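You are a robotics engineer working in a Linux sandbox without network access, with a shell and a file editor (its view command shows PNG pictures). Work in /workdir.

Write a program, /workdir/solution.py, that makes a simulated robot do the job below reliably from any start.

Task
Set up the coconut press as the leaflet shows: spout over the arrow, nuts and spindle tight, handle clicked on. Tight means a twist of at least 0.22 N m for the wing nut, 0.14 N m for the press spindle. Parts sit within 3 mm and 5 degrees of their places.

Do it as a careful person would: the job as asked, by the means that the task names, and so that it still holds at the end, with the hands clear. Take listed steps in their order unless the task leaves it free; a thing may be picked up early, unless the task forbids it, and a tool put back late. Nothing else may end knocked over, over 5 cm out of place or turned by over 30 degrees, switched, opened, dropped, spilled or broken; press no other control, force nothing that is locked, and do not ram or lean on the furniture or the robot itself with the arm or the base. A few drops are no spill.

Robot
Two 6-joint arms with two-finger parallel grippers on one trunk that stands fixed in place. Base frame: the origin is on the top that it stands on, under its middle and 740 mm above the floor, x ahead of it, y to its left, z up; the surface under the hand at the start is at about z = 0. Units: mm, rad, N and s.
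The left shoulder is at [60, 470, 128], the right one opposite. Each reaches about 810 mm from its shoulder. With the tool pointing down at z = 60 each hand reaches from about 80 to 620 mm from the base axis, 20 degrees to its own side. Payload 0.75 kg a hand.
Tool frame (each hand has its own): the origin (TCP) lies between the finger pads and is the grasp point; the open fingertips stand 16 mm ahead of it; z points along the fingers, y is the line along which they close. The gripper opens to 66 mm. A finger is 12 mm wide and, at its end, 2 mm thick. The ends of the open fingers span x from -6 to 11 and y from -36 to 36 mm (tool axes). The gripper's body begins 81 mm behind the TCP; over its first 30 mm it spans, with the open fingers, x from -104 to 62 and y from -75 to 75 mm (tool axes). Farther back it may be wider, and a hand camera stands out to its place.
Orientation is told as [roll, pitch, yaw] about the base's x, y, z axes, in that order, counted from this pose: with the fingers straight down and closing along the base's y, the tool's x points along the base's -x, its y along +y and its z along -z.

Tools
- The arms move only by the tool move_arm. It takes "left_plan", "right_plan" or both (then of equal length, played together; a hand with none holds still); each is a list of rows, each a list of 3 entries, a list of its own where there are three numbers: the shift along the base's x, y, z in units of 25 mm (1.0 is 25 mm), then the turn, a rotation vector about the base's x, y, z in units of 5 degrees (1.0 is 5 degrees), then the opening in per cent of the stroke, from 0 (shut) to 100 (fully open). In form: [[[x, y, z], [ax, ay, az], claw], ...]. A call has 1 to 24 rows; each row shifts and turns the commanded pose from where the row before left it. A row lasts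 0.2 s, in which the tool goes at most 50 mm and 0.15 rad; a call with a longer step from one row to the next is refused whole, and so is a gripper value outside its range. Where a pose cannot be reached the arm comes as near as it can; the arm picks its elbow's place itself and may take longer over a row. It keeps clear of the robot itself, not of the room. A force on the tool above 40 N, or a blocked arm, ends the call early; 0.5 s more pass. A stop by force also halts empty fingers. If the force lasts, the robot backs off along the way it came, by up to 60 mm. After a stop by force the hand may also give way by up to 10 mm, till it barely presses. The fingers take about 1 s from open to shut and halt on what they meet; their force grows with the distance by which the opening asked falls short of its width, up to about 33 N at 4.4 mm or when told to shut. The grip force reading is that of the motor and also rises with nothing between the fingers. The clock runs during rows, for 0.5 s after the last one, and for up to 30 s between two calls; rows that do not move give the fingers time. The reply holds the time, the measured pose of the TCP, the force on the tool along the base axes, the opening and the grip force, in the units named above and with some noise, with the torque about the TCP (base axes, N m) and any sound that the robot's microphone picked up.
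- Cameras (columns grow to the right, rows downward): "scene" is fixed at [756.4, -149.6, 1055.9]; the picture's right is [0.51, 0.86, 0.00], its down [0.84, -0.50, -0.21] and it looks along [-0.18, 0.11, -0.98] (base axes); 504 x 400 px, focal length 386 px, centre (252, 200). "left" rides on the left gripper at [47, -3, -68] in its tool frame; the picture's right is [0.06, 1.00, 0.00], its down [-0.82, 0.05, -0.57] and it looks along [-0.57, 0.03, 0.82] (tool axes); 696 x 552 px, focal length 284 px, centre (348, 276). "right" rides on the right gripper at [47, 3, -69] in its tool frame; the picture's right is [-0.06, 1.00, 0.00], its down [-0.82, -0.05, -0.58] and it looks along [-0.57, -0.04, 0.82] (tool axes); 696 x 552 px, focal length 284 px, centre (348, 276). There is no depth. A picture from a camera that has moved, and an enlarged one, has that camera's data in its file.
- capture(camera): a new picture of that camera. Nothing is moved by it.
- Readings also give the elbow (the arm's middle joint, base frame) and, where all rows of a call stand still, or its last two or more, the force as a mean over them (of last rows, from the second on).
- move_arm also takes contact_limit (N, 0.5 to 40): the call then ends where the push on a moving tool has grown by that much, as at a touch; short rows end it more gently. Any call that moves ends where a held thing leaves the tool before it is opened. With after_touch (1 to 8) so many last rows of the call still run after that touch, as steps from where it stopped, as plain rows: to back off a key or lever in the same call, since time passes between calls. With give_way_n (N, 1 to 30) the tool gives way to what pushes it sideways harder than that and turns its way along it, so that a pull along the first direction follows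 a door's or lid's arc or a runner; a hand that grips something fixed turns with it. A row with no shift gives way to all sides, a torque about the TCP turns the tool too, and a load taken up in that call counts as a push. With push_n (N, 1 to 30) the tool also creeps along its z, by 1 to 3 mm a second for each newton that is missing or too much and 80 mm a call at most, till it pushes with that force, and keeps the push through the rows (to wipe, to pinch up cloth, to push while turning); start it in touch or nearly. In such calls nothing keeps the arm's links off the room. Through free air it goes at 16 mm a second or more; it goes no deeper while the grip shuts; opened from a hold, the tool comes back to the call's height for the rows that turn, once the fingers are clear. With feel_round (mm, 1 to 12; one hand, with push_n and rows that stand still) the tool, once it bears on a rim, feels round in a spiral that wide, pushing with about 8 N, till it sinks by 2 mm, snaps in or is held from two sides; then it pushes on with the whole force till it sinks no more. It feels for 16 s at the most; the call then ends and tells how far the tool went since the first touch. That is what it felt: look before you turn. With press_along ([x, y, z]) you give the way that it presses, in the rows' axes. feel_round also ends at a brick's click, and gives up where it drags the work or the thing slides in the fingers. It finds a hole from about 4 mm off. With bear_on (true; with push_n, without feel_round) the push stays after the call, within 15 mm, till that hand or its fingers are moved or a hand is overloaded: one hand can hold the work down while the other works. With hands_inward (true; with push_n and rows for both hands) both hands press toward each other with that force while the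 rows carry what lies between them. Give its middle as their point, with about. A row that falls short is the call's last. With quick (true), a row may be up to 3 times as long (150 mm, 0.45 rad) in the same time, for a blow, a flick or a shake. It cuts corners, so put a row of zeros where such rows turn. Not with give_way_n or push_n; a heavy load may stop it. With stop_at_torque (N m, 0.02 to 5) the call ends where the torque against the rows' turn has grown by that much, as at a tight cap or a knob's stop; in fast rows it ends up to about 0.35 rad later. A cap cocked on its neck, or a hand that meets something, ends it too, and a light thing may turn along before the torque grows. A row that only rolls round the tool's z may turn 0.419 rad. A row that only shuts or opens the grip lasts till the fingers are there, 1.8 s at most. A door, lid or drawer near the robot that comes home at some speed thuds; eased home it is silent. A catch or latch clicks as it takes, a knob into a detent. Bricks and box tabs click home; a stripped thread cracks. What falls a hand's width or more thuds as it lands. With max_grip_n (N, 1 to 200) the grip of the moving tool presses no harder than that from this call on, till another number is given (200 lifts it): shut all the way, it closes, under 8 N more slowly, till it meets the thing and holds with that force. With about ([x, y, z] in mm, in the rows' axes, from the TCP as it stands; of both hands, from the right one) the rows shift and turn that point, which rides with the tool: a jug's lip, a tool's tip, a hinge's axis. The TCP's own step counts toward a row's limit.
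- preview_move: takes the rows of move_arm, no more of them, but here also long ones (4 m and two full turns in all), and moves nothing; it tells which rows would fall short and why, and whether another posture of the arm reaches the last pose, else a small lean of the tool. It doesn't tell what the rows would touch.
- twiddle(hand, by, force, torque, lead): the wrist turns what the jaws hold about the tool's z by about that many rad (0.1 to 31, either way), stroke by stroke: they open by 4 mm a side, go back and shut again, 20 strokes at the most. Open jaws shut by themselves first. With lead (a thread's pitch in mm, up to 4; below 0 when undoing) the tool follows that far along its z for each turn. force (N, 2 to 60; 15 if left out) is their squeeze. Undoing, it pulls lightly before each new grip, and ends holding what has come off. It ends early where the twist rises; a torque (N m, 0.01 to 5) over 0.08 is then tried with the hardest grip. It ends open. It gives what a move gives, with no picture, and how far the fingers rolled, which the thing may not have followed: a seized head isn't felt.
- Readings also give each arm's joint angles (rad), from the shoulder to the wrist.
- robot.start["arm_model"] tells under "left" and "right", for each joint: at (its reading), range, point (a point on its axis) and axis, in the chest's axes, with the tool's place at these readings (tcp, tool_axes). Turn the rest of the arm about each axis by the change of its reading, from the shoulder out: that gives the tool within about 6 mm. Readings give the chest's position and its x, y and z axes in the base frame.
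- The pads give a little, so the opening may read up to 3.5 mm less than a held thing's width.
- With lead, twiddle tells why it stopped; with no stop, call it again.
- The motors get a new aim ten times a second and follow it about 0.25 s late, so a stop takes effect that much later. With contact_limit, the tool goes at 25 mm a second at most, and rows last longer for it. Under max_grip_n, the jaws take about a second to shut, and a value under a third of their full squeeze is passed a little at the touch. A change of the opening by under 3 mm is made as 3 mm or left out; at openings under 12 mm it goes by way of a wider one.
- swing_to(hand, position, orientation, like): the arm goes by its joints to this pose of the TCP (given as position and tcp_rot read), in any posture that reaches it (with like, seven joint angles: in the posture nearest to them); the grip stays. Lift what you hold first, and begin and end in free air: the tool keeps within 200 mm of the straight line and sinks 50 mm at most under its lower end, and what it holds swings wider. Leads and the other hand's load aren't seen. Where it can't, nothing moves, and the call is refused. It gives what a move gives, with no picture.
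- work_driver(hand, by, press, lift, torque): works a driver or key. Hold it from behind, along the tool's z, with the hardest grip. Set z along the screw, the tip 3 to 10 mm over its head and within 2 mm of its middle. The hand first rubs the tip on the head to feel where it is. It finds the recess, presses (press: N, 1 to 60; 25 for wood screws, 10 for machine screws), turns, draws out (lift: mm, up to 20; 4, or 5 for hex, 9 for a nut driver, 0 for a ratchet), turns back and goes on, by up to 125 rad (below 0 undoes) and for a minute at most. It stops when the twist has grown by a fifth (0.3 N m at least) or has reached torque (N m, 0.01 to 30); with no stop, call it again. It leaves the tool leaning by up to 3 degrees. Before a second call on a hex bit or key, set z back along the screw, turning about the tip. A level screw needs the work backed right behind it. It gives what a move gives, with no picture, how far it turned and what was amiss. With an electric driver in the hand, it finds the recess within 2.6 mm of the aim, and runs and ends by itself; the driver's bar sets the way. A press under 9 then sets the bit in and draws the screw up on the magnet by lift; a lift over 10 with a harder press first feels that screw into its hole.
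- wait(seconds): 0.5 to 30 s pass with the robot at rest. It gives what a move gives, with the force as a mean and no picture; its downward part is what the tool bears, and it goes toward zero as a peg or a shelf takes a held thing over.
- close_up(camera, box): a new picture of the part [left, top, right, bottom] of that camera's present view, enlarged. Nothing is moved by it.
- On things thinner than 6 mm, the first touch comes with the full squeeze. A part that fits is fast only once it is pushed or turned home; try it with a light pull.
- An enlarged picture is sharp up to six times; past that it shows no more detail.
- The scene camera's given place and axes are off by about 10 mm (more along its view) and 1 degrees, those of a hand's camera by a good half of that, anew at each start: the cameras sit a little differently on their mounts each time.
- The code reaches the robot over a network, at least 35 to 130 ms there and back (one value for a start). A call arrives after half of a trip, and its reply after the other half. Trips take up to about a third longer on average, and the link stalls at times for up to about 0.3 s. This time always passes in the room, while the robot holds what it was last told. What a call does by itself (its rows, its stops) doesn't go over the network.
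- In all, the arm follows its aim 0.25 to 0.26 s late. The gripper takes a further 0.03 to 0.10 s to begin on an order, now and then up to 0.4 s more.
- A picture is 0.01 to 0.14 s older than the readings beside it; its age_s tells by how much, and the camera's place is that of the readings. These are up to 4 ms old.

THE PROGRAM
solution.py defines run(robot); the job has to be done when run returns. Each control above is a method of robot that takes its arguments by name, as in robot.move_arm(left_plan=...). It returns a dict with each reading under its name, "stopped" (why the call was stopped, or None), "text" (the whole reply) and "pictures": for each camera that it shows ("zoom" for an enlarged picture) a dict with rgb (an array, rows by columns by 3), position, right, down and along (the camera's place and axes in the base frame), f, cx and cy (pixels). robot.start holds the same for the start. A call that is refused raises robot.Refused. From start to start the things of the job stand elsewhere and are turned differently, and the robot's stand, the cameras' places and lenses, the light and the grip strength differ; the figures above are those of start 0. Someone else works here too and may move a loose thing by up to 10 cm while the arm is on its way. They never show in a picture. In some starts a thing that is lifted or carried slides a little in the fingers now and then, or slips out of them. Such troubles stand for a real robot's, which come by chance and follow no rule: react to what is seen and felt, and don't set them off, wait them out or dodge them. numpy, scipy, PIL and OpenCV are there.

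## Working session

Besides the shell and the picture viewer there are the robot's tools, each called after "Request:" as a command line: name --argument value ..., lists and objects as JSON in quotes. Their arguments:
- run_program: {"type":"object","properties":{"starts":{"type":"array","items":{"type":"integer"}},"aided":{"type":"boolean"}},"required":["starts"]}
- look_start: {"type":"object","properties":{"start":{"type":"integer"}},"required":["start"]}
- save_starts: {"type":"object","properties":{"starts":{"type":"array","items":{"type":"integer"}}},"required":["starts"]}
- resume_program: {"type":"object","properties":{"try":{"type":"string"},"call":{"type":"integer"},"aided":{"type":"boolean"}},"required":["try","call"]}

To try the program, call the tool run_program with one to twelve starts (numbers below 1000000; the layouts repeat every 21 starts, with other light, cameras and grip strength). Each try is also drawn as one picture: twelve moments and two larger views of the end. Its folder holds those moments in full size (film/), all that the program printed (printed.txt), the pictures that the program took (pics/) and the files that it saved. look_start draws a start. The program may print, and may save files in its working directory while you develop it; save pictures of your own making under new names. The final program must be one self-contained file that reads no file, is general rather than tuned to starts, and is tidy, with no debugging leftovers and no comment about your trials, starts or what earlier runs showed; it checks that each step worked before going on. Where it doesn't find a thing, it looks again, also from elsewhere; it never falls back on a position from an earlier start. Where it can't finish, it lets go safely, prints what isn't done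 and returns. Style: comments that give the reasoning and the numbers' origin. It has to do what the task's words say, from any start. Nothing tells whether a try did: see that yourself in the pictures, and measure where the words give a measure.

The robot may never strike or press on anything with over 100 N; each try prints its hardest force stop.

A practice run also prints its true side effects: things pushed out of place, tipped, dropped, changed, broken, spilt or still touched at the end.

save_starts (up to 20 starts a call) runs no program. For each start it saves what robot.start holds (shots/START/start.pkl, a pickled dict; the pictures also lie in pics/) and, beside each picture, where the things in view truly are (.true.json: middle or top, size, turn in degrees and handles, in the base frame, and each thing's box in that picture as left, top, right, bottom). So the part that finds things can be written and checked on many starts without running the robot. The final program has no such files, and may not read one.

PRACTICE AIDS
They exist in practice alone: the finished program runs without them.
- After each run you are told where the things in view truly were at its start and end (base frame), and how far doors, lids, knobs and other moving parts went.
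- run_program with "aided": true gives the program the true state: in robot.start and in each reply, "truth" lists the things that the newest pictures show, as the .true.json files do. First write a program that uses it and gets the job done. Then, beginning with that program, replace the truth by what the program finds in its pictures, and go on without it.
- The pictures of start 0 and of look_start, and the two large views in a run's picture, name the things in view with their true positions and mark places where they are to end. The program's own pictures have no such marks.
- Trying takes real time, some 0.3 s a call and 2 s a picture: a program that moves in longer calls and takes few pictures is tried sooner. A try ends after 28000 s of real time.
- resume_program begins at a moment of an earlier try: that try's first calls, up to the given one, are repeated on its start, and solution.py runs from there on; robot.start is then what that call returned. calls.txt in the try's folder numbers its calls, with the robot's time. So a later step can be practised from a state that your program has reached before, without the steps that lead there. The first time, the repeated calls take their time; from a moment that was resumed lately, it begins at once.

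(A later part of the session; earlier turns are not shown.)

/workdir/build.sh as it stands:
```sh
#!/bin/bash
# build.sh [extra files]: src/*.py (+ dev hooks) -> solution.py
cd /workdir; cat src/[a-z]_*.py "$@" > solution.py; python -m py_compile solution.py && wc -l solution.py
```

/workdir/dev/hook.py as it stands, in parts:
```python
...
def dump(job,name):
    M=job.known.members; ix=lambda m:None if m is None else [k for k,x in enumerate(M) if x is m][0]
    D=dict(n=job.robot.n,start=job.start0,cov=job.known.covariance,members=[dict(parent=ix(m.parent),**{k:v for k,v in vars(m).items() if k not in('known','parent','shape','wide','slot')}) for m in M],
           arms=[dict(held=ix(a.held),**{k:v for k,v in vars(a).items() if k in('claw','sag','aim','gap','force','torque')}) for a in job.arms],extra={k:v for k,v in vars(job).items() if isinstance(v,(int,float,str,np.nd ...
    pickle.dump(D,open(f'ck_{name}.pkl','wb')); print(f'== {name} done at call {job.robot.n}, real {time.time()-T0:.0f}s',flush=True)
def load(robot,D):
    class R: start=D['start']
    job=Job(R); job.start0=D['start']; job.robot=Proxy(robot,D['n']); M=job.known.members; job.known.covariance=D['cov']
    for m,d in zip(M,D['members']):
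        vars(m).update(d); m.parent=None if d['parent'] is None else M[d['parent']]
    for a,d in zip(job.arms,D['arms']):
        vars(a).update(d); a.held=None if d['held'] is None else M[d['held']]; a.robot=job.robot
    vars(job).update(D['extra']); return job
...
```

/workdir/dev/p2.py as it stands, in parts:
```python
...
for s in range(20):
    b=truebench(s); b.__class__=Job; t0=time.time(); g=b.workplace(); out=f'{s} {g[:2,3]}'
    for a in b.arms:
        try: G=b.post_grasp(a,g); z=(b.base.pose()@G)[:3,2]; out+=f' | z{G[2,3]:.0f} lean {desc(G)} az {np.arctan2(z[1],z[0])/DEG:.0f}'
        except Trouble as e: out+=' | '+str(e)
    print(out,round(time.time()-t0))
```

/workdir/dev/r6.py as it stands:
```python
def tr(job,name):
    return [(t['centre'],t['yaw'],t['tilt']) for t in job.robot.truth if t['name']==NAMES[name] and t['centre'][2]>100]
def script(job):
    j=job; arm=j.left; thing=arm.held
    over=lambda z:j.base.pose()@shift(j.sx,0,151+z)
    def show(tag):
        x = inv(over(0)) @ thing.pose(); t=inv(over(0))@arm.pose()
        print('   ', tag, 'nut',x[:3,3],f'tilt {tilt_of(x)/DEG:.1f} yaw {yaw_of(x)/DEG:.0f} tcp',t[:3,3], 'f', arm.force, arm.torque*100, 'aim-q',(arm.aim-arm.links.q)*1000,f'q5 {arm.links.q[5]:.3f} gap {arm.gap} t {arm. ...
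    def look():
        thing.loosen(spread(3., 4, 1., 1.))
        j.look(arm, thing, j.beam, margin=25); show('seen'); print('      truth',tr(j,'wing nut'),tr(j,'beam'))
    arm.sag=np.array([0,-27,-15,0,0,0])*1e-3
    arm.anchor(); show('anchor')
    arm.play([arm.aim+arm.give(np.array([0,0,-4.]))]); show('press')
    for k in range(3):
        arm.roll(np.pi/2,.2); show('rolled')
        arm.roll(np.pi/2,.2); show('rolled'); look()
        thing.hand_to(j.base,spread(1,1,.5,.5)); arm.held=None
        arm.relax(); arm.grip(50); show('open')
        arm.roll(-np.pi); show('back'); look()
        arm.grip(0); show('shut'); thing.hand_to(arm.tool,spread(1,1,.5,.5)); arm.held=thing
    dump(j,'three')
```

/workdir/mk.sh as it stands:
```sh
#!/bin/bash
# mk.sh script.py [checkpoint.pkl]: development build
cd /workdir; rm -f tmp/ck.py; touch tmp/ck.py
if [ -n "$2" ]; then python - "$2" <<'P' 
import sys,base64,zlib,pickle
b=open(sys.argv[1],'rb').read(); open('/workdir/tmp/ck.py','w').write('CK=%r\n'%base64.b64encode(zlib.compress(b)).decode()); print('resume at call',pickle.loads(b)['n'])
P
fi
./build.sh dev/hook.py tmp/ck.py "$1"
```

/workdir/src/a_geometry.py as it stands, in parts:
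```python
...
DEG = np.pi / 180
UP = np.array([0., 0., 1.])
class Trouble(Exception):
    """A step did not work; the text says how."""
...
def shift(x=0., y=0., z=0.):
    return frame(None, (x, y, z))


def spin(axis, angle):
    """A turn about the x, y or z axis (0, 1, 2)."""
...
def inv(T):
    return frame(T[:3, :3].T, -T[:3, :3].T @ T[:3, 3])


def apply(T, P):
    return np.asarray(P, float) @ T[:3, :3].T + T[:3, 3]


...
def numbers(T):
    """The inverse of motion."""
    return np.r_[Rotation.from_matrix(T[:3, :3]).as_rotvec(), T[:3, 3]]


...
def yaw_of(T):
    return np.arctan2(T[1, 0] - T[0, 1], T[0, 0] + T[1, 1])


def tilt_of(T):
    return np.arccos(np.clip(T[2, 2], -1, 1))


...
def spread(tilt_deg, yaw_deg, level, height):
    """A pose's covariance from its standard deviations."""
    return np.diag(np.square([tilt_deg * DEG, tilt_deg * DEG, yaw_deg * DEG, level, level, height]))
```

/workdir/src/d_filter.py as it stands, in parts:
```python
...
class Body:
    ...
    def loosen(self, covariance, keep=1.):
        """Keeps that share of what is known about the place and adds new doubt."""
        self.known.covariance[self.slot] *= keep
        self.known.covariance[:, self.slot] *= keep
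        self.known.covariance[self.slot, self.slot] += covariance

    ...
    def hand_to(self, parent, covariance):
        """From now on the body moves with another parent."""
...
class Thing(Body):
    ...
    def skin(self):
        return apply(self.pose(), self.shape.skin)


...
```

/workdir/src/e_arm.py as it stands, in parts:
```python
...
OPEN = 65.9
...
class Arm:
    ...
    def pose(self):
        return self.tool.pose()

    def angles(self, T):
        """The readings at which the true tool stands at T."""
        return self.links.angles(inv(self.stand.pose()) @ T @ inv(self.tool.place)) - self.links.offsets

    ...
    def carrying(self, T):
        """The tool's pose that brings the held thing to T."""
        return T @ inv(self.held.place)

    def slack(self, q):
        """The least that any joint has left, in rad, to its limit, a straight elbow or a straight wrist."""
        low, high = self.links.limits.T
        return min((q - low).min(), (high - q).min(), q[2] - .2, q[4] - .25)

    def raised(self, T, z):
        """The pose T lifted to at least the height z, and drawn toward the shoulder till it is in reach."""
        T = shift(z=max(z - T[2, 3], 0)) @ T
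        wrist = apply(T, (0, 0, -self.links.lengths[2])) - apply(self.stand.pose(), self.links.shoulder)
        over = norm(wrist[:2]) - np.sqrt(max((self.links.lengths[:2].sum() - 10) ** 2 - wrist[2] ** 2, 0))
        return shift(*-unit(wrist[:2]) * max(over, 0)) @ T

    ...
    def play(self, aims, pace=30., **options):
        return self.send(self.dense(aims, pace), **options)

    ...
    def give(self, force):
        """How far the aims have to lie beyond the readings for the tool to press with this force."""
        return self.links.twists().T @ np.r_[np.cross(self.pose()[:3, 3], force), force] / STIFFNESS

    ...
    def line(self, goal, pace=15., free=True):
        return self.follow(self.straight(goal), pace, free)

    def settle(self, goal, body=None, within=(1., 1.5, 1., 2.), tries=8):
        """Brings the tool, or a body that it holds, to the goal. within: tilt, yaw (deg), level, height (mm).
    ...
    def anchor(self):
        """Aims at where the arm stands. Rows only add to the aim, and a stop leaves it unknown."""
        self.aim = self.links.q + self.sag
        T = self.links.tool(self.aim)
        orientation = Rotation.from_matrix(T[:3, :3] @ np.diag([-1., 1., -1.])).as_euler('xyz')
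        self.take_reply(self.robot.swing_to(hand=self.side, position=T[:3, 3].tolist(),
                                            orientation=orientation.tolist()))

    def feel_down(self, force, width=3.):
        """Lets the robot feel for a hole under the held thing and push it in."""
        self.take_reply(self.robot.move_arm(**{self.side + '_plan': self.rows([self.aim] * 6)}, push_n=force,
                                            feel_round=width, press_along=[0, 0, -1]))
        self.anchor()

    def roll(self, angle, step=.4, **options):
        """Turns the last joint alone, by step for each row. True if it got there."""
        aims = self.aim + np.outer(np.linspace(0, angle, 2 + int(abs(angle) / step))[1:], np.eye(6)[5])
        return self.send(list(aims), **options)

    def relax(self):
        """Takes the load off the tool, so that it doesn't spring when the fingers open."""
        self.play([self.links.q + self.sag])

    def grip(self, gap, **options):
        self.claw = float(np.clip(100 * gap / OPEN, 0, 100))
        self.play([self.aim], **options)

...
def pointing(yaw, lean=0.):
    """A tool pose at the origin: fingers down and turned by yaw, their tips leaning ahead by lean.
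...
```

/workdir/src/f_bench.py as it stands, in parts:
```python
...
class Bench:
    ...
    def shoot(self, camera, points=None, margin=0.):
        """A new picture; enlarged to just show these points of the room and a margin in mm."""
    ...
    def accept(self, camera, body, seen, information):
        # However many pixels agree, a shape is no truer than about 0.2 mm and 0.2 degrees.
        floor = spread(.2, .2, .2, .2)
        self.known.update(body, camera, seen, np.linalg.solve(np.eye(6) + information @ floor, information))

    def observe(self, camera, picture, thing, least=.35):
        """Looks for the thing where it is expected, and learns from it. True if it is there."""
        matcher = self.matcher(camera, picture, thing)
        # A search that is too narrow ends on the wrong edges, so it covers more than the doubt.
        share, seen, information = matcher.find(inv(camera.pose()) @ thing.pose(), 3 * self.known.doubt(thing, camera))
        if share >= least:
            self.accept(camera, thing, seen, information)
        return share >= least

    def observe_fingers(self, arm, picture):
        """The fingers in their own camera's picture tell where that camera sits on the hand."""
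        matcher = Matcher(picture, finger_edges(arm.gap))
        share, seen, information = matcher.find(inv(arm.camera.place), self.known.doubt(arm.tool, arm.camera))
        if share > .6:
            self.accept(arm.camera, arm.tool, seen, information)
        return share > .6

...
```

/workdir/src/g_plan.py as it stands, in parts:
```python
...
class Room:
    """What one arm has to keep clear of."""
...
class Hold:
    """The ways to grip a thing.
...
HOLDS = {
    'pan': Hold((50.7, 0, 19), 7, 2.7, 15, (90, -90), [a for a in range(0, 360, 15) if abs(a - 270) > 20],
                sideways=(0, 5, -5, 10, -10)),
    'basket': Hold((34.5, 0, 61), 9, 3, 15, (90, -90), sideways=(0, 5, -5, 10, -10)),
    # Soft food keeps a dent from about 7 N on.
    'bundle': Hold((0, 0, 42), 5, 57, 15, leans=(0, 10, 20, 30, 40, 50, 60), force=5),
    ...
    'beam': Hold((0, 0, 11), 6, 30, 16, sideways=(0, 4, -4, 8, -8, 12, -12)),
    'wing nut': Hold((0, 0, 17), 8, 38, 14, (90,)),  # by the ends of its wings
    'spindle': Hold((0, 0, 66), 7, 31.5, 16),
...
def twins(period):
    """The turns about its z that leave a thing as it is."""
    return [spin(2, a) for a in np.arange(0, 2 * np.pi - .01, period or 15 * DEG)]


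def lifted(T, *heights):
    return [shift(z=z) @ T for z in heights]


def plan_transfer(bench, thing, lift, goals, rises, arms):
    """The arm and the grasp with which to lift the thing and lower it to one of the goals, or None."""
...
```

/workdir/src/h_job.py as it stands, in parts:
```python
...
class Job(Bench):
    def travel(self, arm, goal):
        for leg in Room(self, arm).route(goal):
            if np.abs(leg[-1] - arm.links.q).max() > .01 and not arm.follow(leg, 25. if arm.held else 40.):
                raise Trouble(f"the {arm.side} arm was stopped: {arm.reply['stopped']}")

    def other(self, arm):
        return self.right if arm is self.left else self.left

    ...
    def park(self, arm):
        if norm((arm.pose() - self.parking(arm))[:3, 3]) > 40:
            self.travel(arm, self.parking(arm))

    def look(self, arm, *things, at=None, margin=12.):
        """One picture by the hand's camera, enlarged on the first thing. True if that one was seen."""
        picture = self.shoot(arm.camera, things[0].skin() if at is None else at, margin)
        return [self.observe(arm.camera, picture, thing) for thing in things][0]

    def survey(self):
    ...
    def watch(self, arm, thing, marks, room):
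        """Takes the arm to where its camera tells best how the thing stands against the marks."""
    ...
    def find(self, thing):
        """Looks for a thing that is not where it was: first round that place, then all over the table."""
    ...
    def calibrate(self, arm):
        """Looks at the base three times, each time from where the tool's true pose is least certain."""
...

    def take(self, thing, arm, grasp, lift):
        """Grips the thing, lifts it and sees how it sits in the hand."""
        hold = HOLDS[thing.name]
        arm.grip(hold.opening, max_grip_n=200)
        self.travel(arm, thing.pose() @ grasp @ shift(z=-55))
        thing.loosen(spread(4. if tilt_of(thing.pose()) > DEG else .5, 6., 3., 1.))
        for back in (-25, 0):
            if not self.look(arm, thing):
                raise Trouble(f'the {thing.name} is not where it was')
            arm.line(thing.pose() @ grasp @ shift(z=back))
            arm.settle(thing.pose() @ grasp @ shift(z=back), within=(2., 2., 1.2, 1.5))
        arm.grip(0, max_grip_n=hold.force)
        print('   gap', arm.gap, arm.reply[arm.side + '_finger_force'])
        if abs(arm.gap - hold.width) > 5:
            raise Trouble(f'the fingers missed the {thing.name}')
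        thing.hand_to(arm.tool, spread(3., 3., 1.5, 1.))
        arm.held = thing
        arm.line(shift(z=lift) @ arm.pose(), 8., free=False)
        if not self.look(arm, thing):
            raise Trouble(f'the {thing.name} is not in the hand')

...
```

```bash
cd /workdir && cat runs/022_start1/printed.txt | cut -c1-250
```

```text
    anchor nut [-0.1  0.2  7.9] tilt 0.4 yaw -137 tcp [-0.3 -0.1 31.6] f [ 1.3 -1.5 -3.7] [-7.  1.  0.] aim-q [ -0.8 -27.4 -13.9   1.5  -1.3  -2.7] q5 -1.641 gap 36.8 t 571.9
    press nut [-0.1  0.2  7.9] tilt 0.4 yaw -137 tcp [-0.3 -0.1 31.6] f [ 0.7  0.5 -1.2] [-3. -4.  2.] aim-q [ -0.9 -20.1  -8.6   2.   -1.4  -2.7] q5 -1.641 gap 36.8 t 572.7
    rolled nut [0.4 0.3 7.5] tilt 0.6 yaw 133 tcp [ 0.2  0.2 31.1] f [-1.2 -0.4 -6.1] [  6. -10.  10.] aim-q [  0.1 -17.8 -12.8   0.1   4.1  12.2] q5 -0.085 gap 36.8 t 575.2
    rolled nut [0.4 0.3 7.2] tilt 1.1 yaw 43 tcp [ 0.3  0.2 30.8] f [-0.9  0.2 -3.4] [-16. -14.   9.] aim-q [  0.8 -19.2 -11.3  -0.8   1.7   8.5] q5 1.489 gap 36.8 t 577.4
    seen nut [-0.3  0.2  7. ] tilt 0.5 yaw 43 tcp [-0.2  0.3 30.5] f [-0.9  0.2 -3.4] [-16. -14.   9.] aim-q [ -0.5 -19.5 -11.5   1.2   3.3   4.3] q5 1.493 gap 36.8 t 577.4
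      truth [([352.0, 85.0, 169.0], -49.0, 0)] [([349.0, 13.0, 145.0], 87.0, 0)]
    open nut [-0.3  0.2  7. ] tilt 0.5 yaw 43 tcp [-0.2  0.5 30.6] f [-0.2 -0.3 -0.8] [-1.  4.  2.] aim-q [  1.6 -26.  -16.1  -3.2   0.9   0.5] q5 1.493 gap 49.8 t 580.3
    back nut [-0.3  0.2  7. ] tilt 0.5 yaw 43 tcp [-1.1 -0.8 31.9] f [ 2.3 -1.6  0.1] [-1. -5. -3.] aim-q [  1.4 -25.9 -12.2  -2.1   4.4 -13.1] q5 -1.635 gap 49.8 t 582.6
    seen nut [-0.1  0.1  7.1] tilt 0.5 yaw 43 tcp [-1.7 -0.8 32.1] f [ 2.3 -1.6  0.1] [-1. -5. -3.] aim-q [  1.8 -27.3 -10.8  -2.2   1.7  -7.3] q5 -1.641 gap 49.8 t 582.6
      truth [([352.0, 85.0, 169.0], -49.0, 0)] [([349.0, 13.0, 145.0], 87.0, 0)]
    shut nut [-0.1  0.1  7.1] tilt 0.5 yaw 43 tcp [-0.6 -0.  32.1] f [-0.2  0.1  0. ] [ -4.   1. -10.] aim-q [  1.2 -27.4 -10.7  -1.3  -5.3  -5.4] q5 -1.643 gap 36.8 t 584.7
    rolled nut [0.4 0.1 6.5] tilt 0.8 yaw -46 tcp [ 0.3  0.4 31.5] f [ 1.5 -2.6  2.1] [ 32. -10.   8.] aim-q [  1.1 -27.  -12.3  -2.7  -5.7   8.6] q5 -0.086 gap 36.8 t 587.0
    rolled nut [0.2 0.1 6.4] tilt 1.3 yaw -136 tcp [ 0.5 -0.1 31.4] f [ 1.1 -0.7  0.5] [ 4. -3.  9.] aim-q [  0.5 -27.2 -12.3  -2.8  -4.5   8.4] q5 1.485 gap 36.8 t 589.2
    seen nut [-0.2  0.2  6.3] tilt 0.4 yaw -136 tcp [ 0.1 -0.  31.2] f [ 1.1 -0.7  0.5] [ 4. -3.  9.] aim-q [  0.3 -26.8 -13.2  -1.6  -2.2   6.1] q5 1.487 gap 36.8 t 589.2
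      truth [([352.0, 85.0, 168.0], 132.0, 0)] [([349.0, 13.0, 145.0], 87.0, 0)]
    open nut [-0.2  0.2  6.3] tilt 0.4 yaw -136 tcp [-0.1 -0.6 31.4] f [ 0.9 -0.5  0. ] [ 0.  8. -3.] aim-q [  0.  -27.4 -13.7  -1.6   1.2  -1.8] q5 1.489 gap 49.8 t 592.1
    back nut [-0.2  0.2  6.3] tilt 0.4 yaw -136 tcp [-0.5 -0.6 31.4] f [ 1.5 -1.1 -1.5] [ 6. -5. -8.] aim-q [  0.2 -28.6 -11.7   0.   -0.1 -17.1] q5 -1.637 gap 49.8 t 594.4
    seen nut [-0.1  0.1  6.5] tilt 0.6 yaw -136 tcp [-1.  -0.6 31.7] f [ 1.5 -1.1 -1.5] [ 6. -5. -8.] aim-q [  1.6 -28.2 -13.   -1.4   1.9  -7.2] q5 -1.647 gap 49.8 t 594.4
      truth [([352.0, 85.0, 168.0], 132.0, 0)] [([349.0, 13.0, 145.0], 87.0, 0)]
    shut nut [-0.1  0.1  6.5] tilt 0.6 yaw -136 tcp [-0.1 -0.3 31.9] f [1.  0.4 0. ] [-1.  6. -7.] aim-q [  0.9 -27.5 -13.1  -1.4  -2.3  -4.6] q5 -1.650 gap 36.8 t 596.8
    rolled nut [0.4 0.3 6. ] tilt 0.9 yaw 135 tcp [ 0.1 -0.  31.5] f [-0.3 -1.4 -0.2] [10. -9.  9.] aim-q [  0.5 -26.6 -15.3  -1.   -0.4  12.1] q5 -0.096 gap 36.8 t 599.1
    rolled nut [ 0.5 -0.   5.8] tilt 1.4 yaw 45 tcp [ 0.2 -0.1 31.3] f [-1.5  0.1 -3.5] [-2. -3.  9.] aim-q [ -0.3 -28.2 -13.2   1.1  -2.9   8.9] q5 1.478 gap 36.8 t 601.3
    seen nut [-0.2  0.1  5.8] tilt 0.4 yaw 45 tcp [-0.1  0.1 31. ] f [-1.5  0.1 -3.5] [-2. -3.  9.] aim-q [ -0.1 -27.7 -14.1   1.9  -0.4   7. ] q5 1.480 gap 36.8 t 601.3
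      truth [([352.0, 85.0, 168.0], -47.0, 0)] [([349.0, 13.0, 145.0], 87.0, 0)]
    open nut [-0.2  0.1  5.8] tilt 0.4 yaw 45 tcp [-0.1 -0.4 31. ] f [ 0.5 -0.9  0. ] [ 1.  7. -2.] aim-q [  0.5 -27.1 -14.7  -3.2   1.4  -1.5] q5 1.482 gap 49.8 t 604.2
    back nut [-0.2  0.1  5.8] tilt 0.4 yaw 45 tcp [-0.9 -0.6 32.2] f [ 1.1 -1.  -0.1] [ 2. -1.  0.] aim-q [  0.9 -27.5 -10.8  -1.8   0.3 -16.6] q5 -1.645 gap 49.8 t 606.4
    seen nut [-0.1  0.   5.8] tilt 0.5 yaw 45 tcp [-1.3 -0.5 32.4] f [ 1.1 -1.  -0.1] [ 2. -1.  0.] aim-q [  1.1 -28.  -10.8  -1.5   0.1 -10.5] q5 -1.651 gap 49.8 t 606.4
      truth [([352.0, 85.0, 168.0], -47.0, 0)] [([349.0, 13.0, 145.0], 87.0, 0)]
    shut nut [-0.1  0.   5.8] tilt 0.5 yaw 45 tcp [-0.4  0.4 32.8] f [ 0.9 -0.4 -0.2] [ 2. 10. -9.] aim-q [  1.2 -26.9 -11.1  -1.1  -5.5  -7.2] q5 -1.654 gap 36.8 t 608.8
== three done at call 315, real 212s
```

```bash
cd /workdir
python - <<'E'
s=open('dev/r6.py').read()
a=s.index("    arm.sag=np.array")
s=s[:a]+'''    t0=time.time()
    def release():
        thing.hand_to(j.base,spread(1,1,.5,.5)); arm.held=None
        arm.relax(); arm.grip(50); arm.roll(-np.pi)
    def shut():
        arm.grip(0); thing.hand_to(arm.tool,spread(1,1,.5,.5)); arm.held=thing
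    for k in range(8):
        arm.roll(np.pi); show('rolled'); release()
        if k in (2,5):
            thing.place=shift(z=-1.87)@thing.place; look()
            arm.settle(shift(z=-2.5)@arm.pose(),within=(1,2,1,1)); arm.relax()
        shut()
    thing.place=shift(z=1.25)@thing.place
    look(); print(time.time()-t0); dump(j,'low')
    for k in range(3):
        for i in range(21):
            arm.roll(np.pi/21); print(f'{arm.links.q[5]:.3f} lag {(arm.aim-arm.links.q)[5]*1000:.0f} tq {arm.torque[2]} gap {arm.gap}')
            if arm.torque[2]>.2: break
        else:
            look(); release(); shut(); continue
        break
    dump(j,'touch'); look()
    for i in range(25):
        arm.roll(.04); print(f'{arm.links.q[5]:.3f} lag {(arm.aim-arm.links.q)[5]*1000:.0f} tq {arm.torque[2]} gap {arm.gap} f {arm.force}')
        if i%5==4: look(); print(tr(j,'base'))
        if arm.gap<33: break
'''
s=s.replace(" and t['centre'][2]>100"," and t['centre'][2]>70")
open('dev/r6.py','w').write(s)
E
./mk.sh dev/r6.py runs/022_start1/ck_three.pkl
```

```text
resume at call 315
1589 solution.py
```

Request:
resume_program --try "022_start1" --call 315 --aided true

```text
start 1: the program ran to its end; ended at 720 s after 93 calls; force stops 0; side effects: none; picture: runs/023_start1/film.png
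truly, at the start (base frame, mm): coconut press base middle [530.0, 59.0, 80.0], turned 88.0 degrees; drip pan middle [599.0, -180.0, 23.0], turned 90.0 degrees; pierced basket middle [399.0, -335.0, 45.0], turned -38.0 degrees; grated coconut bundle middle [646.0, -292.0, 38.0], turned 78.0 degrees; pressing plate middle [527.0, -306.0, 28.0], turned 15.0 degrees; cross beam middle [656.0, 329.0, 41.0], turned 92.0 degrees; wing nut middle [578.0, 262.0, 40.0], turned 92.0 degrees; wing nut middle [576.0, 336.0, 40.0], turned 92.0 degrees; press spindle middle [493.0, 404.0, 49.0], turned 92.0 degrees; red press handle middle [477.0, 293.0, 37.0], turned 92.0 degrees; coconut press leaflet middle [178.0, 41.0, 133.0], turned 88.0 degrees; press parts rack middle [555.0, 346.0, 15.0], turned 92.0 degrees; press parts board middle [530.0, -235.0, 5.0], turned 90.0 degrees
truly, at the end (base frame, mm): coconut press base middle [349.0, 14.0, 80.0], turned 88.0 degrees; drip pan middle [364.0, 13.0, 31.0], turned 88.0 degrees; pierced basket middle [350.0, 14.0, 57.0], turned 69.0 degrees; pressing plate middle [350.0, 14.0, 95.0], turned -49.0 degrees; cross beam middle [349.0, 14.0, 145.0], turned 88.0 degrees; wing nut middle [578.0, 262.0, 40.0], turned 92.0 degrees; wing nut middle [351.0, 86.0, 162.0], turned 130.0 degrees; press spindle middle [493.0, 404.0, 49.0], turned 92.0 degrees; red press handle middle [477.0, 293.0, 37.0], turned 92.0 degrees; coconut press leaflet middle [178.0, 41.0, 133.0], turned 88.0 degrees; press parts rack middle [555.0, 346.0, 15.0], turned 92.0 degrees; press parts board middle [530.0, -235.0, 5.0], turned 90.0 degrees
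 -41.0, 0)] [([349.0, 13.0, 145.0], 87.0, 0)]
141.1063244342804
== low done at call 365, real 220s
-1.606 lag 6 tq 0.08 gap 36.8
-1.457 lag 6 tq 0.07 gap 36.8
-1.309 lag 8 tq 0.09 gap 36.8
-1.160 lag 8 tq 0.11 gap 36.8
-1.012 lag 10 tq 0.07 gap 36.8
-0.863 lag 10 tq 0.1 gap 36.8
-0.713 lag 10 tq 0.06 gap 36.8
-0.561 lag 8 tq 0.05 gap 36.8
-0.411 lag 7 tq 0.09 gap 36.8
-0.256 lag 2 tq 0.04 gap 36.8
-0.111 lag 7 tq 0.11 gap 36.8
0.039 lag 6 tq 0.12 gap 36.8
0.193 lag 1 tq 0.07 gap 36.8
0.335 lag 9 tq 0.06 gap 36.8
0.489 lag 4 tq 0.05 gap 36.8
0.638 lag 6 tq 0.08 gap 36.8
0.787 lag 6 tq 0.08 gap 36.8
0.933 lag 9 tq 0.13 gap 36.8
1.085 lag 7 tq 0.08 gap 36.8
1.231 lag 10 tq 0.07 gap 36.8
1.379 lag 12 tq 0.09 gap 36.8
    seen nut [-0.2  0.1  0.3] tilt 0.6 yaw -128 tcp [-0.   0.1 29.3] f [-0.6 -0.3 -1.6] [ -5. -16.   9.] aim-q [ -0.5 -26.3 -10.2  -0.3   2.3   9.7] q5 1.382 gap 36.8 t 698.7
      truth [([352.0, 85.0, 162.0], 140.0, 0)] [([349.0, 13.0, 145.0], 87.0, 0)]
-1.621 lag 11 tq 0.17 gap 36.8
-1.482 lag 21 tq 0.38 gap 36.8
== touch done at call 393, real 297s
    seen nut [0.  0.2 0.6] tilt 0.9 yaw -144 tcp [-0.3  0.2 29.7] f [ 0.6 -1.4  0.9] [-18.  -3.  38.] aim-q [  1.5 -25.7 -11.4  -1.9   0.8  21.5] q5 -1.482 gap 36.8 t 706.7
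      truth [([352.0, 85.0, 162.0], 124.0, 0)] [([349.0, 13.0, 145.0], 87.0, 0)]
-1.443 lag 22 tq 0.4 gap 36.8 f [-0.4 -1.8 -0.3]
-1.403 lag 22 tq 0.46 gap 36.8 f [ 0.1 -0.2  0. ]
-1.361 lag 20 tq 0.5 gap 36.8 f [ 0.6 -1.6  0.1]
-1.321 lag 20 tq 0.41 gap 36.5 f [-1.1  0.2  0.7]
-1.277 lag 16 tq 0.34 gap 36.5 f [ 1.6 -2.2  0.1]
    seen nut [-0.2  0.2  0.8] tilt 0.6 yaw -150 tcp [-0.  -0.3 29.8] f [ 1.6 -2.2  0.1] [-4. -6. 34.] aim-q [  0.7 -26.1 -11.5  -1.8   2.   17.2] q5 -1.278 gap 36.5 t 711.8
      truth [([352.0, 85.0, 162.0], 118.0, 0)] [([349.0, 13.0, 145.0], 87.0, 0)]
[([349.0, 13.0, 80.0], 88.0, 0)]
-1.238 lag 17 tq 0.3 gap 36.5 f [ 1.  -3.3 -0.3]
-1.196 lag 15 tq 0.27 gap 36.5 f [ 0.7 -1.3  0.9]
-1.153 lag 12 tq 0.11 gap 35.8 f [-1.  -0.4  0.4]
-1.109 lag 8 tq 0.12 gap 35.8 f [ 0.8 -1.4 -0.7]
-1.069 lag 8 tq 0.06 gap 35.5 f [ 1.3 -1.5 -0.8]
    seen nut [-0.2  0.1  0.7] tilt 0.7 yaw -150 tcp [-0.  -1.3 29.8] f [ 1.3 -1.5 -0.8] [13. 19.  6.] aim-q [ -0.7 -27.   -9.6  -3.3   3.7   8.6] q5 -1.069 gap 35.5 t 717.0
      truth [([352.0, 85.0, 162.0], 118.0, 0)] [([349.0, 13.0, 145.0], 87.0, 0)]
[([349.0, 13.0, 80.0], 88.0, 0)]
-1.031 lag 10 tq 0.1 gap 35.0 f [ 4.  -3.  -0.2]
-0.984 lag 3 tq -0.12 gap 27.0 f [ 9.9 -7.2 -9.2]
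```

```bash
cd /workdir && cat runs/023_start1/printed.txt | cut -c1-200
```

```text
    rolled nut [0.2 0.5 5. ] tilt 1.4 yaw -134 tcp [ 0.3 -0.2 32.1] f [-0.4  1.2 -4. ] [-2. -2. 10.] aim-q [ -0.6 -27.  -12.3  -0.4  -4.2  15.5] q5 1.465 gap 36.8 t 611.1
    rolled nut [ 0.2 -0.   4.7] tilt 0.7 yaw 47 tcp [-0.2  0.3 33.3] f [-0.2  0.9 -2.6] [-11. -17.  12.] aim-q [  2.1 -27.3 -10.5  -1.6  -3.8  14.3] q5 1.450 gap 36.8 t 618.7
    rolled nut [0.2 0.4 4.7] tilt 1.4 yaw -132 tcp [ 0.3 -0.1 33.2] f [ 0.9 -0.8 -4.7] [-2. -7.  7.] aim-q [ -0.8 -27.7 -14.3  -1.3  -1.6  16.2] q5 1.434 gap 36.8 t 626.6
    seen nut [0.  0.1 3.9] tilt 0.4 yaw -132 tcp [-0.5 -0.8 33.7] f [ 1.4 -2.1  0.4] [ 5.  0. -5.] aim-q [  0.6 -27.6 -12.2  -2.1   1.8  -7.3] q5 -1.700 gap 49.8 t 630.7
      truth [([352.0, 85.0, 166.0], 136.0, 0)] [([349.0, 13.0, 145.0], 87.0, 0)]
    rolled nut [ 0.2 -0.1  3.4] tilt 0.9 yaw 48 tcp [ 0.1 -0.1 31. ] f [-3.   2.7 -4.4] [-18.  -1.  15.] aim-q [  0.9 -27.2 -15.5   1.8  -3.3  11.5] q5 1.432 gap 36.8 t 638.6
    rolled nut [0.1 0.6 3.2] tilt 0.5 yaw -131 tcp [ 0.3 -0.1 31.8] f [ 0.2  0.5 -3. ] [  0. -14.   8.] aim-q [ -0.  -27.  -12.7  -0.5  -3.5  12.1] q5 1.420 gap 36.8 t 646.5
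    rolled nut [ 0.3 -0.2  2.7] tilt 0.8 yaw 50 tcp [ 0.1  0.  32.2] f [ 1.  0. -3.] [ -2. -13.   8.] aim-q [  0.9 -27.8 -12.7  -1.5  -2.9  11.9] q5 1.408 gap 36.8 t 654.1
    seen nut [0.  0.1 2. ] tilt 0.4 yaw 49 tcp [-0.8 -0.8 33.4] f [ 1.6 -1.9 -0.8] [ 1.  2. -4.] aim-q [  0.7 -27.  -11.7  -1.6   1.7  -8.5] q5 -1.725 gap 49.8 t 658.6
      truth [([352.0, 85.0, 164.0], -43.0, 0)] [([349.0, 13.0, 145.0], 87.0, 0)]
    rolled nut [0.1 0.  1.2] tilt 0.6 yaw -130 tcp [ 0.3 -0.3 30.3] f [ 0.4  0.8 -0.6] [ -3. -12.   6.] aim-q [ -0.2 -26.8 -11.5  -2.5  -4.2  13.2] q5 1.403 gap 36.8 t 665.3
    rolled nut [0.1 0.1 0.9] tilt 0.5 yaw 51 tcp [-0.1 -0.  30. ] f [ 0.1 -0.5 -3.6] [-14.  -2.   7.] aim-q [ -0.1 -26.5 -10.3   2.3   2.2  11.9] q5 1.391 gap 36.8 t 673.2
   [365] left sees wing nut 0.84 n168 moved [-0.3  0.  -0.7] [0.1 0.  1.9] err [-2.6 -3.1  0.1] yaw -1.0 tilt 0.8/0
    seen nut [0.1 0.2 1. ] tilt 0.8 yaw 51 tcp [-0.2  0.2 29.7] f [ 0.4  0.9 -0.2] [ 9.  5. -6.] aim-q [  1.3 -27.5  -7.6  -0.9  -1.2  -6.9] q5 -1.743 gap 36.8 t 678.4
      truth [([352.0, 85.0, 163.0], -41.0, 0)] [([349.0, 13.0, 145.0], 87.0, 0)]
141.1063244342804
== low done at call 365, real 220s
-1.606 lag 6 tq 0.08 gap 36.8
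-1.457 lag 6 tq 0.07 gap 36.8
-1.309 lag 8 tq 0.09 gap 36.8
-1.160 lag 8 tq 0.11 gap 36.8
-1.012 lag 10 tq 0.07 gap 36.8
-0.863 lag 10 tq 0.1 gap 36.8
-0.713 lag 10 tq 0.06 gap 36.8
-0.561 lag 8 tq 0.05 gap 36.8
-0.411 lag 7 tq 0.09 gap 36.8
-0.256 lag 2 tq 0.04 gap 36.8
-0.111 lag 7 tq 0.11 gap 36.8
0.039 lag 6 tq 0.12 gap 36.8
0.193 lag 1 tq 0.07 gap 36.8
0.335 lag 9 tq 0.06 gap 36.8
0.489 lag 4 tq 0.05 gap 36.8
0.638 lag 6 tq 0.08 gap 36.8
0.787 lag 6 tq 0.08 gap 36.8
0.933 lag 9 tq 0.13 gap 36.8
1.085 lag 7 tq 0.08 gap 36.8
1.231 lag 10 tq 0.07 gap 36.8
1.379 lag 12 tq 0.09 gap 36.8
    seen nut [-0.2  0.1  0.3] tilt 0.6 yaw -128 tcp [-0.   0.1 29.3] f [-0.6 -0.3 -1.6] [ -5. -16.   9.] aim-q [ -0.5 -26.3 -10.2  -0.3   2.3   9.7] q5 1.382 gap 36.8 t 698.7
      truth [([352.0, 85.0, 162.0], 140.0, 0)] [([349.0, 13.0, 145.0], 87.0, 0)]
-1.621 lag 11 tq 0.17 gap 36.8
-1.482 lag 21 tq 0.38 gap 36.8
== touch done at call 393, real 297s
    seen nut [0.  0.2 0.6] tilt 0.9 yaw -144 tcp [-0.3  0.2 29.7] f [ 0.6 -1.4  0.9] [-18.  -3.  38.] aim-q [  1.5 -25.7 -11.4  -1.9   0.8  21.5] q5 -1.482 gap 36.8 t 706.7
      truth [([352.0, 85.0, 162.0], 124.0, 0)] [([349.0, 13.0, 145.0], 87.0, 0)]
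-1.443 lag 22 tq 0.4 gap 36.8 f [-0.4 -1.8 -0.3]
-1.403 lag 22 tq 0.46 gap 36.8 f [ 0.1 -0.2  0. ]
-1.361 lag 20 tq 0.5 gap 36.8 f [ 0.6 -1.6  0.1]
-1.321 lag 20 tq 0.41 gap 36.5 f [-1.1  0.2  0.7]
-1.277 lag 16 tq 0.34 gap 36.5 f [ 1.6 -2.2  0.1]
    seen nut [-0.2  0.2  0.8] tilt 0.6 yaw -150 tcp [-0.  -0.3 29.8] f [ 1.6 -2.2  0.1] [-4. -6. 34.] aim-q [  0.7 -26.1 -11.5  -1.8   2.   17.2] q5 -1.278 gap 36.5 t 711.8
      truth [([352.0, 85.0, 162.0], 118.0, 0)] [([349.0, 13.0, 145.0], 87.0, 0)]
[([349.0, 13.0, 80.0], 88.0, 0)]
-1.238 lag 17 tq 0.3 gap 36.5 f [ 1.  -3.3 -0.3]
-1.196 lag 15 tq 0.27 gap 36.5 f [ 0.7 -1.3  0.9]
-1.153 lag 12 tq 0.11 gap 35.8 f [-1.  -0.4  0.4]
-1.109 lag 8 tq 0.12 gap 35.8 f [ 0.8 -1.4 -0.7]
-1.069 lag 8 tq 0.06 gap 35.5 f [ 1.3 -1.5 -0.8]
    seen nut [-0.2  0.1  0.7] tilt 0.7 yaw -150 tcp [-0.  -1.3 29.8] f [ 1.3 -1.5 -0.8] [13. 19.  6.] aim-q [ -0.7 -27.   -9.6  -3.3   3.7   8.6] q5 -1.069 gap 35.5 t 717.0
      truth [([352.0, 85.0, 162.0], 118.0, 0)] [([349.0, 13.0, 145.0], 87.0, 0)]
[([349.0, 13.0, 80.0], 88.0, 0)]
-1.031 lag 10 tq 0.1 gap 35.0 f [ 4.  -3.  -0.2]
-0.984 lag 3 tq -0.12 gap 27.0 f [ 9.9 -7.2 -9.2]
```

```bash
cd /workdir
python - <<'E'
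s=open('src/h_job.py').read()
a=s.index('\n    def take(self')
s=s[:a]+'''    def see_held(self, arm, eye, *marks, at=None):
        """Has the camera of the arm eye see how the held thing sits; it may have slid in the fingers."""
        arm.held.loosen(spread(1., 1., .7, .7))
        if not self.look(eye, arm.held, *marks, at=at, margin=20 if eye is arm else 40, moved=spread(6., 6., 4., 4.)):
            raise Trouble(f'the {arm.held.name} is not in the hand')

    def take(self, thing, arm, grasp, lift):
        """Grips the thing, lifts it and sees how it sits in the hand."""
        hold = HOLDS[thing.name]
        arm.grip(hold.opening, max_grip_n=200)
        self.travel(arm, thing.pose() @ grasp @ shift(z=-55))
        thing.loosen(spread(4. if tilt_of(thing.pose()) > DEG else .5, 6., 3., 1.))
        for back in (-25, 0):
            if not self.look(arm, thing):
                raise Trouble(f'the {thing.name} is not where it was')
            arm.line(thing.pose() @ grasp @ shift(z=back))
            arm.settle(thing.pose() @ grasp @ shift(z=back), within=(2., 2., 1.2, 1.5))
        arm.grip(0, max_grip_n=hold.force)
        print('   gap', arm.gap, arm.reply[arm.side + '_finger_force'])
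        if abs(arm.gap - hold.width) > 5:
            raise Trouble(f'the fingers missed the {thing.name}')
        thing.hand_to(arm.tool, spread(3., 3., 1.5, 1.))
        arm.held = thing
        arm.line(shift(z=lift) @ arm.pose(), 8., free=False)
        self.see_held(arm, arm)

    def lower(self, arm, seat):
        """Carries the held thing over its seat and lets it down into it."""
        thing, eyes = arm.held, [arm]
        choices = [(0., lifted(arm.carrying(seat.pose() @ S), seat.release, seat.rise), S) for S in twins(seat.period)]
        best = Room(self, arm).best(choices, arm.gap)
        if not best:
            raise Trouble(f'the {thing.name} cannot be brought to its place in this grip')

        def over(z):
            return seat.pose() @ best[1] @ shift(z=z)

        def height():
            return (inv(over(0)) @ thing.pose())[2, 3]

        def show(tag):
            x = numbers(inv(over(0)) @ thing.pose())
            print('   ', tag, x[:3] / DEG, x[3:], 'f', arm.force, 'hand', numbers(thing.place)[3:], arm.reply['time'])

        def look():
            for eye in eyes:
                self.see_held(arm, eye, *seat.marks, at=np.vstack([thing.skin(), apply(over(0), thing.shape.skin)]))
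                show(eye.side)

        def slide_in():
            end = seat.release - 1.5
            for z in [*np.arange(seat.mouth - 6, end + 3, -12), end]:
                arm.line(arm.carrying(over(z)), 3., free=False)
                show(f'down {z}')
                if height() > max(z, seat.release) + 4:
                    return False
            look()
            return height() < seat.release + 2.5

        def feel_in():
            for _ in range(4):  # the beam finds its studs one at a time
                before = height()
                arm.feel_down(seat.push)
                look()
                if height() < seat.release + seat.spare or height() > before - 1:
                    break
            return height() < seat.release + seat.spare

        self.travel(arm, arm.carrying(over(seat.rise)))
        look()
        arm.line(arm.carrying(over(seat.mouth + 10)), 10.)
        if seat.watched:
            eyes.append(self.other(arm))
            self.watch(eyes[1], thing, seat.marks, Room(self, eyes[1]))
        for attempt in range(5):
            arm.settle(over(seat.mouth + 6), thing, (1., seat.within[1], 1.5, 2.))
            look()
            ok = arm.settle(over(seat.mouth + 3), thing, seat.within)
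            show(f'settled {ok}')
            if feel_in() if seat.push else slide_in():
                return
        raise Trouble(f'the {thing.name} does not go into its place')

    def let_go(self, arm, parent):
        thing, hold = arm.held, HOLDS[arm.held.name]
        arm.relax()
        arm.grip(hold.opening, max_grip_n=200)
        thing.hand_to(parent, spread(2., 2., 1., 1.5))
        arm.held = None

    def back_off(self, arm):
        arm.line(arm.raised(arm.pose() @ shift(z=-45), 0))

    def fit(self, thing, seat):
        goals = [seat.pose() @ S for S in twins(seat.period)]
        lift = 35 if thing is self.spindle else 20
        for attempt in range(2):
            plan = plan_transfer(self, thing, lift, goals, (seat.release, seat.rise), self.arms)
            arm, grasp = plan
            print(thing.name, arm.side, 'lean', np.arcsin(-grasp[2, 0]) / DEG, np.arcsin(grasp[2, 1]) / DEG)
            self.park(self.other(arm))
            try:
                self.take(thing, arm, grasp, lift)
                break
            except Trouble:
                self.find(thing)
        self.lower(arm, seat)
        self.let_go(arm, seat.parent)
        self.back_off(arm)
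        if thing is self.bundle:
            thing.place = thing.place @ shift(z=-seat.release)
            thing.loosen(spread(3., 0, 2., 3.))
        self.look(arm, thing, *seat.marks, at=np.vstack([thing.skin(), apply(seat.pose(), thing.shape.skin)]), margin=30)
        x = numbers(inv(seat.pose()) @ thing.pose()); print('   FINAL', tilt_of(inv(seat.pose()) @ thing.pose()) / DEG, x[:3] / DEG, x[3:])

    def turning_pose(self, arm, thing, thread):
        """The most upright grip round the thing's axis, as (lean, pose), with the wrist rolled back for a stroke."""
        point = apply(thing.pose(), (0, 0, thread.grip))
        away = spin(2, np.arctan2(*(point - arm.links.shoulder)[1::-1]))
        for lean in np.arange(0, 30) * DEG:
            poses = [shift(*point) @ away @ spin(1, -lean) @ inv(away) @ pointing(yaw_of(thing.pose() @ S) + np.pi / 2)
                     @ shift(z=thread.depth - 16) for S in twins(thing.period)]
            T = min(poses, key=lambda T: (arm.angles(T)[5] + thread.stroke / 2 + .3) % (2 * np.pi))
            if arm.slack(arm.angles(T)) > .08:
                return lean, T
        raise Trouble(f'the {arm.side} hand cannot turn the {thing.name}')

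    def screw(self, thing, seat, thread):
        """Turns the thing down, stroke by stroke, till it is tight."""
        hold, drags = HOLDS[thing.name], []
        arm = min(self.arms, key=lambda arm: norm(thing.pose()[:3, 3] - arm.links.shoulder))
        self.park(self.other(arm))
        arm.grip(hold.width + 9, max_grip_n=200)
        lean, T = self.turning_pose(arm, thing, thread)
        print('screw', arm.side, 'lean', lean / DEG)
        self.travel(arm, arm.raised(T @ shift(z=-30), 0))
        arm.anchor()
        for stroke in range(30):
            if stroke < 2 or stroke % 4 == 0:
                thing.loosen(spread(1., 4., .5, 1.))
                if not self.look(arm, thing, *seat.marks, margin=25):
                    raise Trouble(f'the {thing.name} is not on its thread')
            T = self.turning_pose(arm, thing, thread)[1]
            if stroke == 0:
                arm.line(T, 8.)
            arm.settle(T, within=(1.5, 3., 1.2, 1.5))
            arm.grip(hold.width - 8)
            start = arm.links.q[5]
            arm.play([arm.links.q + arm.sag + arm.give(-4 * UP)])
            x = inv(seat.pose()) @ thing.pose(); print('   stroke', stroke, x[:3, 3], f'tilt {tilt_of(x) / DEG:.1f} q5 {start:.2f} gap', arm.gap, arm.force, end=' ')
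            tight = False
            while not tight and arm.links.q[5] < thread.stroke / 2 - .05:
                if arm.roll(thread.stroke / 2 - arm.aim[5], .25, stop_at_torque=thread.tight * .6):
                    drags.append(arm.torque[2])
                    print('drag', arm.torque[2], arm.force, arm.reply['time'])
                    break
                for _ in range(7):
                    arm.roll(.05)
                    print('      creep', round(arm.links.q[5], 3), arm.torque[2], arm.gap)
                    tight = arm.torque[2] - np.median(drags or [.1]) > thread.tight + .08
                    if tight:
                        break
            turned = arm.links.q[5] - start
            thing.place = thing.place @ spin(2, -turned) @ shift(z=-thread.pitch * turned / (2 * np.pi))
            arm.claw = 100 * (hold.width + 9) / OPEN
            arm.relax()
            if tight:
                break
            arm.grip(hold.width + 9)
            arm.roll(-thread.stroke)
        arm.grip(hold.width + 9)
        self.back_off(arm)
        thing.loosen(spread(1., 10., .5, 1.))
        self.look(arm, thing, *seat.marks, margin=25)
        x = inv(seat.pose()) @ thing.pose(); print('   TIGHT', tight, x[:3, 3])


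class Seat:
    """A thing's place on its parent.

    Heights count from the final one. mouth: where the thing enters. rise: where it clears the
    posts. release: where the fingers let go. push: the force for feeling it in, if it takes that.
    within: tilt, yaw (deg), level and height (mm) that it takes to enter. marks: what shows the place.
    """

    def __init__(self, marks, place, period, mouth, rise, within, release=0., push=0., spare=2., watched=False):
        self.parent, self.marks, self.place, self.period = marks[0], marks, place, period
        self.mouth, self.rise, self.within, self.release, self.push = mouth, rise, within, release, push
        self.watched, self.spare = watched, spare

    def pose(self):
        return self.parent.pose() @ self.place


class Thread:
    def __init__(self, pitch, tight, stroke, grip, depth):
        self.pitch, self.tight, self.stroke, self.grip, self.depth = pitch, tight, stroke, grip, depth
'''
s=s.replace('''    def look(self, arm, *things, at=None, margin=12.):
        """One picture by the hand's camera, enlarged on the first thing. True if that one was seen."""
        picture = self.shoot(arm.camera, things[0].skin() if at is None else at, margin)
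        return [self.observe(arm.camera, picture, thing) for thing in things][0]
''','''    def look(self, arm, thing, *marks, at=None, margin=12., moved=None):
        """One picture by the hand's camera, enlarged on the thing. True if the thing was seen."""
        picture = self.shoot(arm.camera, thing.skin() if at is None else at, margin)
        seen = self.observe(arm.camera, picture, thing, moved=moved)
        for mark in marks:
            self.observe(arm.camera, picture, mark, least=.5)
        return seen
''')
open('src/h_job.py','w').write(s)

s=open('src/f_bench.py').read()
a=s.index('    def observe(self'); b=s.index('    def observe_fingers')
s=s[:a]+'''    def observe(self, camera, picture, thing, least=.35, moved=None):
        """Looks for the thing where it is expected, and learns from it. True if it is there.

        moved: the covariance of a mishap that may have befallen it, tried where the fit is poor.
        """
        matcher, expected = self.matcher(camera, picture, thing), inv(camera.pose()) @ thing.pose()
        # A search that is too narrow ends on the wrong edges, so it covers more than the doubt.
        doubt = 3 * self.known.doubt(thing, camera)
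        found = matcher.find(expected, doubt)
        if moved is not None and found[0] < .65:
            wider = matcher.find(expected, doubt + moved)
            if wider[0] > max(found[0] + .06, least):
                found = wider
                thing.loosen(moved)
        if found[0] >= least:
            self.accept(camera, thing, *found[1:])
        return found[0] >= least

'''+s[b:]
open('src/f_bench.py','w').write(s)
s=open('src/g_plan.py').read()
s=s.replace("""'wing nut': Hold((0, 0, 17), 8, 38, 14, (90,)),""","""'wing nut': Hold((0, 0, 17), 8, 38, 14, (90,), leans=(0, 10, 20, 30, 40, 50)),""")
open('src/g_plan.py','w').write(s)
E
cat > dev/r3.py <<'E'
def script(job):
    j=job
    NUT=Thread(1.25,.22,np.pi,17,8); SP=Thread(3.,.14,np.pi/2,66,10)
    def nutseat(side): return Seat([j.base,j.beam],shift(72*side*np.sign(j.base.pose()[1,0]),0,151),0,9,24,(1.,10.,.7,1.5),release=7.8,push=4,spare=.8)
    sp=lambda:Seat([j.beam,j.base],shift(z=-20.5),0,44.5,54,(1.,10.,.7,1.5),release=11.1,push=5)
    steps=[('survey',j.survey),('cal',lambda:[j.calibrate(a) for a in j.arms]),('base',j.fetch_base),
      ('pan',lambda:j.fit(j.pan,Seat([j.base],shift(z=18),2*np.pi,4.8,150,(1.,1.,.6,1.5)))),
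      ('basket',lambda:j.fit(j.basket,Seat([j.base,j.pan],shift(z=21.5),0,5.5,148,(1.,10.,.6,1.5)))),
      ('bundle',lambda:j.fit(j.bundle,Seat([j.base,j.basket,j.pan],shift(z=21.5),0,70,148,(2.,10.,1.,1.5),release=38))),
      ('plate',lambda:j.fit(j.plate,Seat([j.base,j.basket,j.pan],shift(z=76.5),0,15,95,(1.,10.,.5,1.5)))),
      ('beam',lambda:j.fit(j.beam,Seat([j.base],shift(z=133),np.pi,27,42,(.7,.3,.5,1.5),push=6,watched=True))),
      ('nutR',lambda:j.fit(j.nuts[0],nutseat(-1))),
      ('screwR',lambda:j.screw(j.nuts[0],nutseat(-1),NUT)),
      ('nutL',lambda:j.fit(j.nuts[1],nutseat(1))),
      ('screwL',lambda:j.screw(j.nuts[1],nutseat(1),NUT)),
      ('spindle',lambda:j.fit(j.spindle,sp())),
      ('screwS',lambda:j.screw(j.spindle,sp(),SP)),
      ]
    for k,(name,step) in enumerate(steps):
        if k<getattr(j,'done',0): continue
        step(); j.done=k+1; dump(j,name)
E
python - <<'E'
import pickle,numpy as np
D=pickle.load(open('/workdir/runs/021_start1/ck_beam.pkl','rb')); D['extra']['done']=8; print(D['extra'].keys())
D['arms'][0]['sag']=np.array([0,-25,-14,0,0,0])*1e-3
pickle.dump(D,open('/workdir/tmp/ck_x.pkl','wb'))
E
sed -i 's/^    for k,(name,step) in enumerate(steps):/    if CK:\n        for a in j.arms:\n            if not a.held: a.anchor()\n    for k,(name,step) in enumerate(steps):/' dev/r3.py
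./mk.sh dev/r3.py tmp/ck_x.pkl
```

```text
dict_keys(['done', 'ready'])
resume at call 258
1663 solution.py
```

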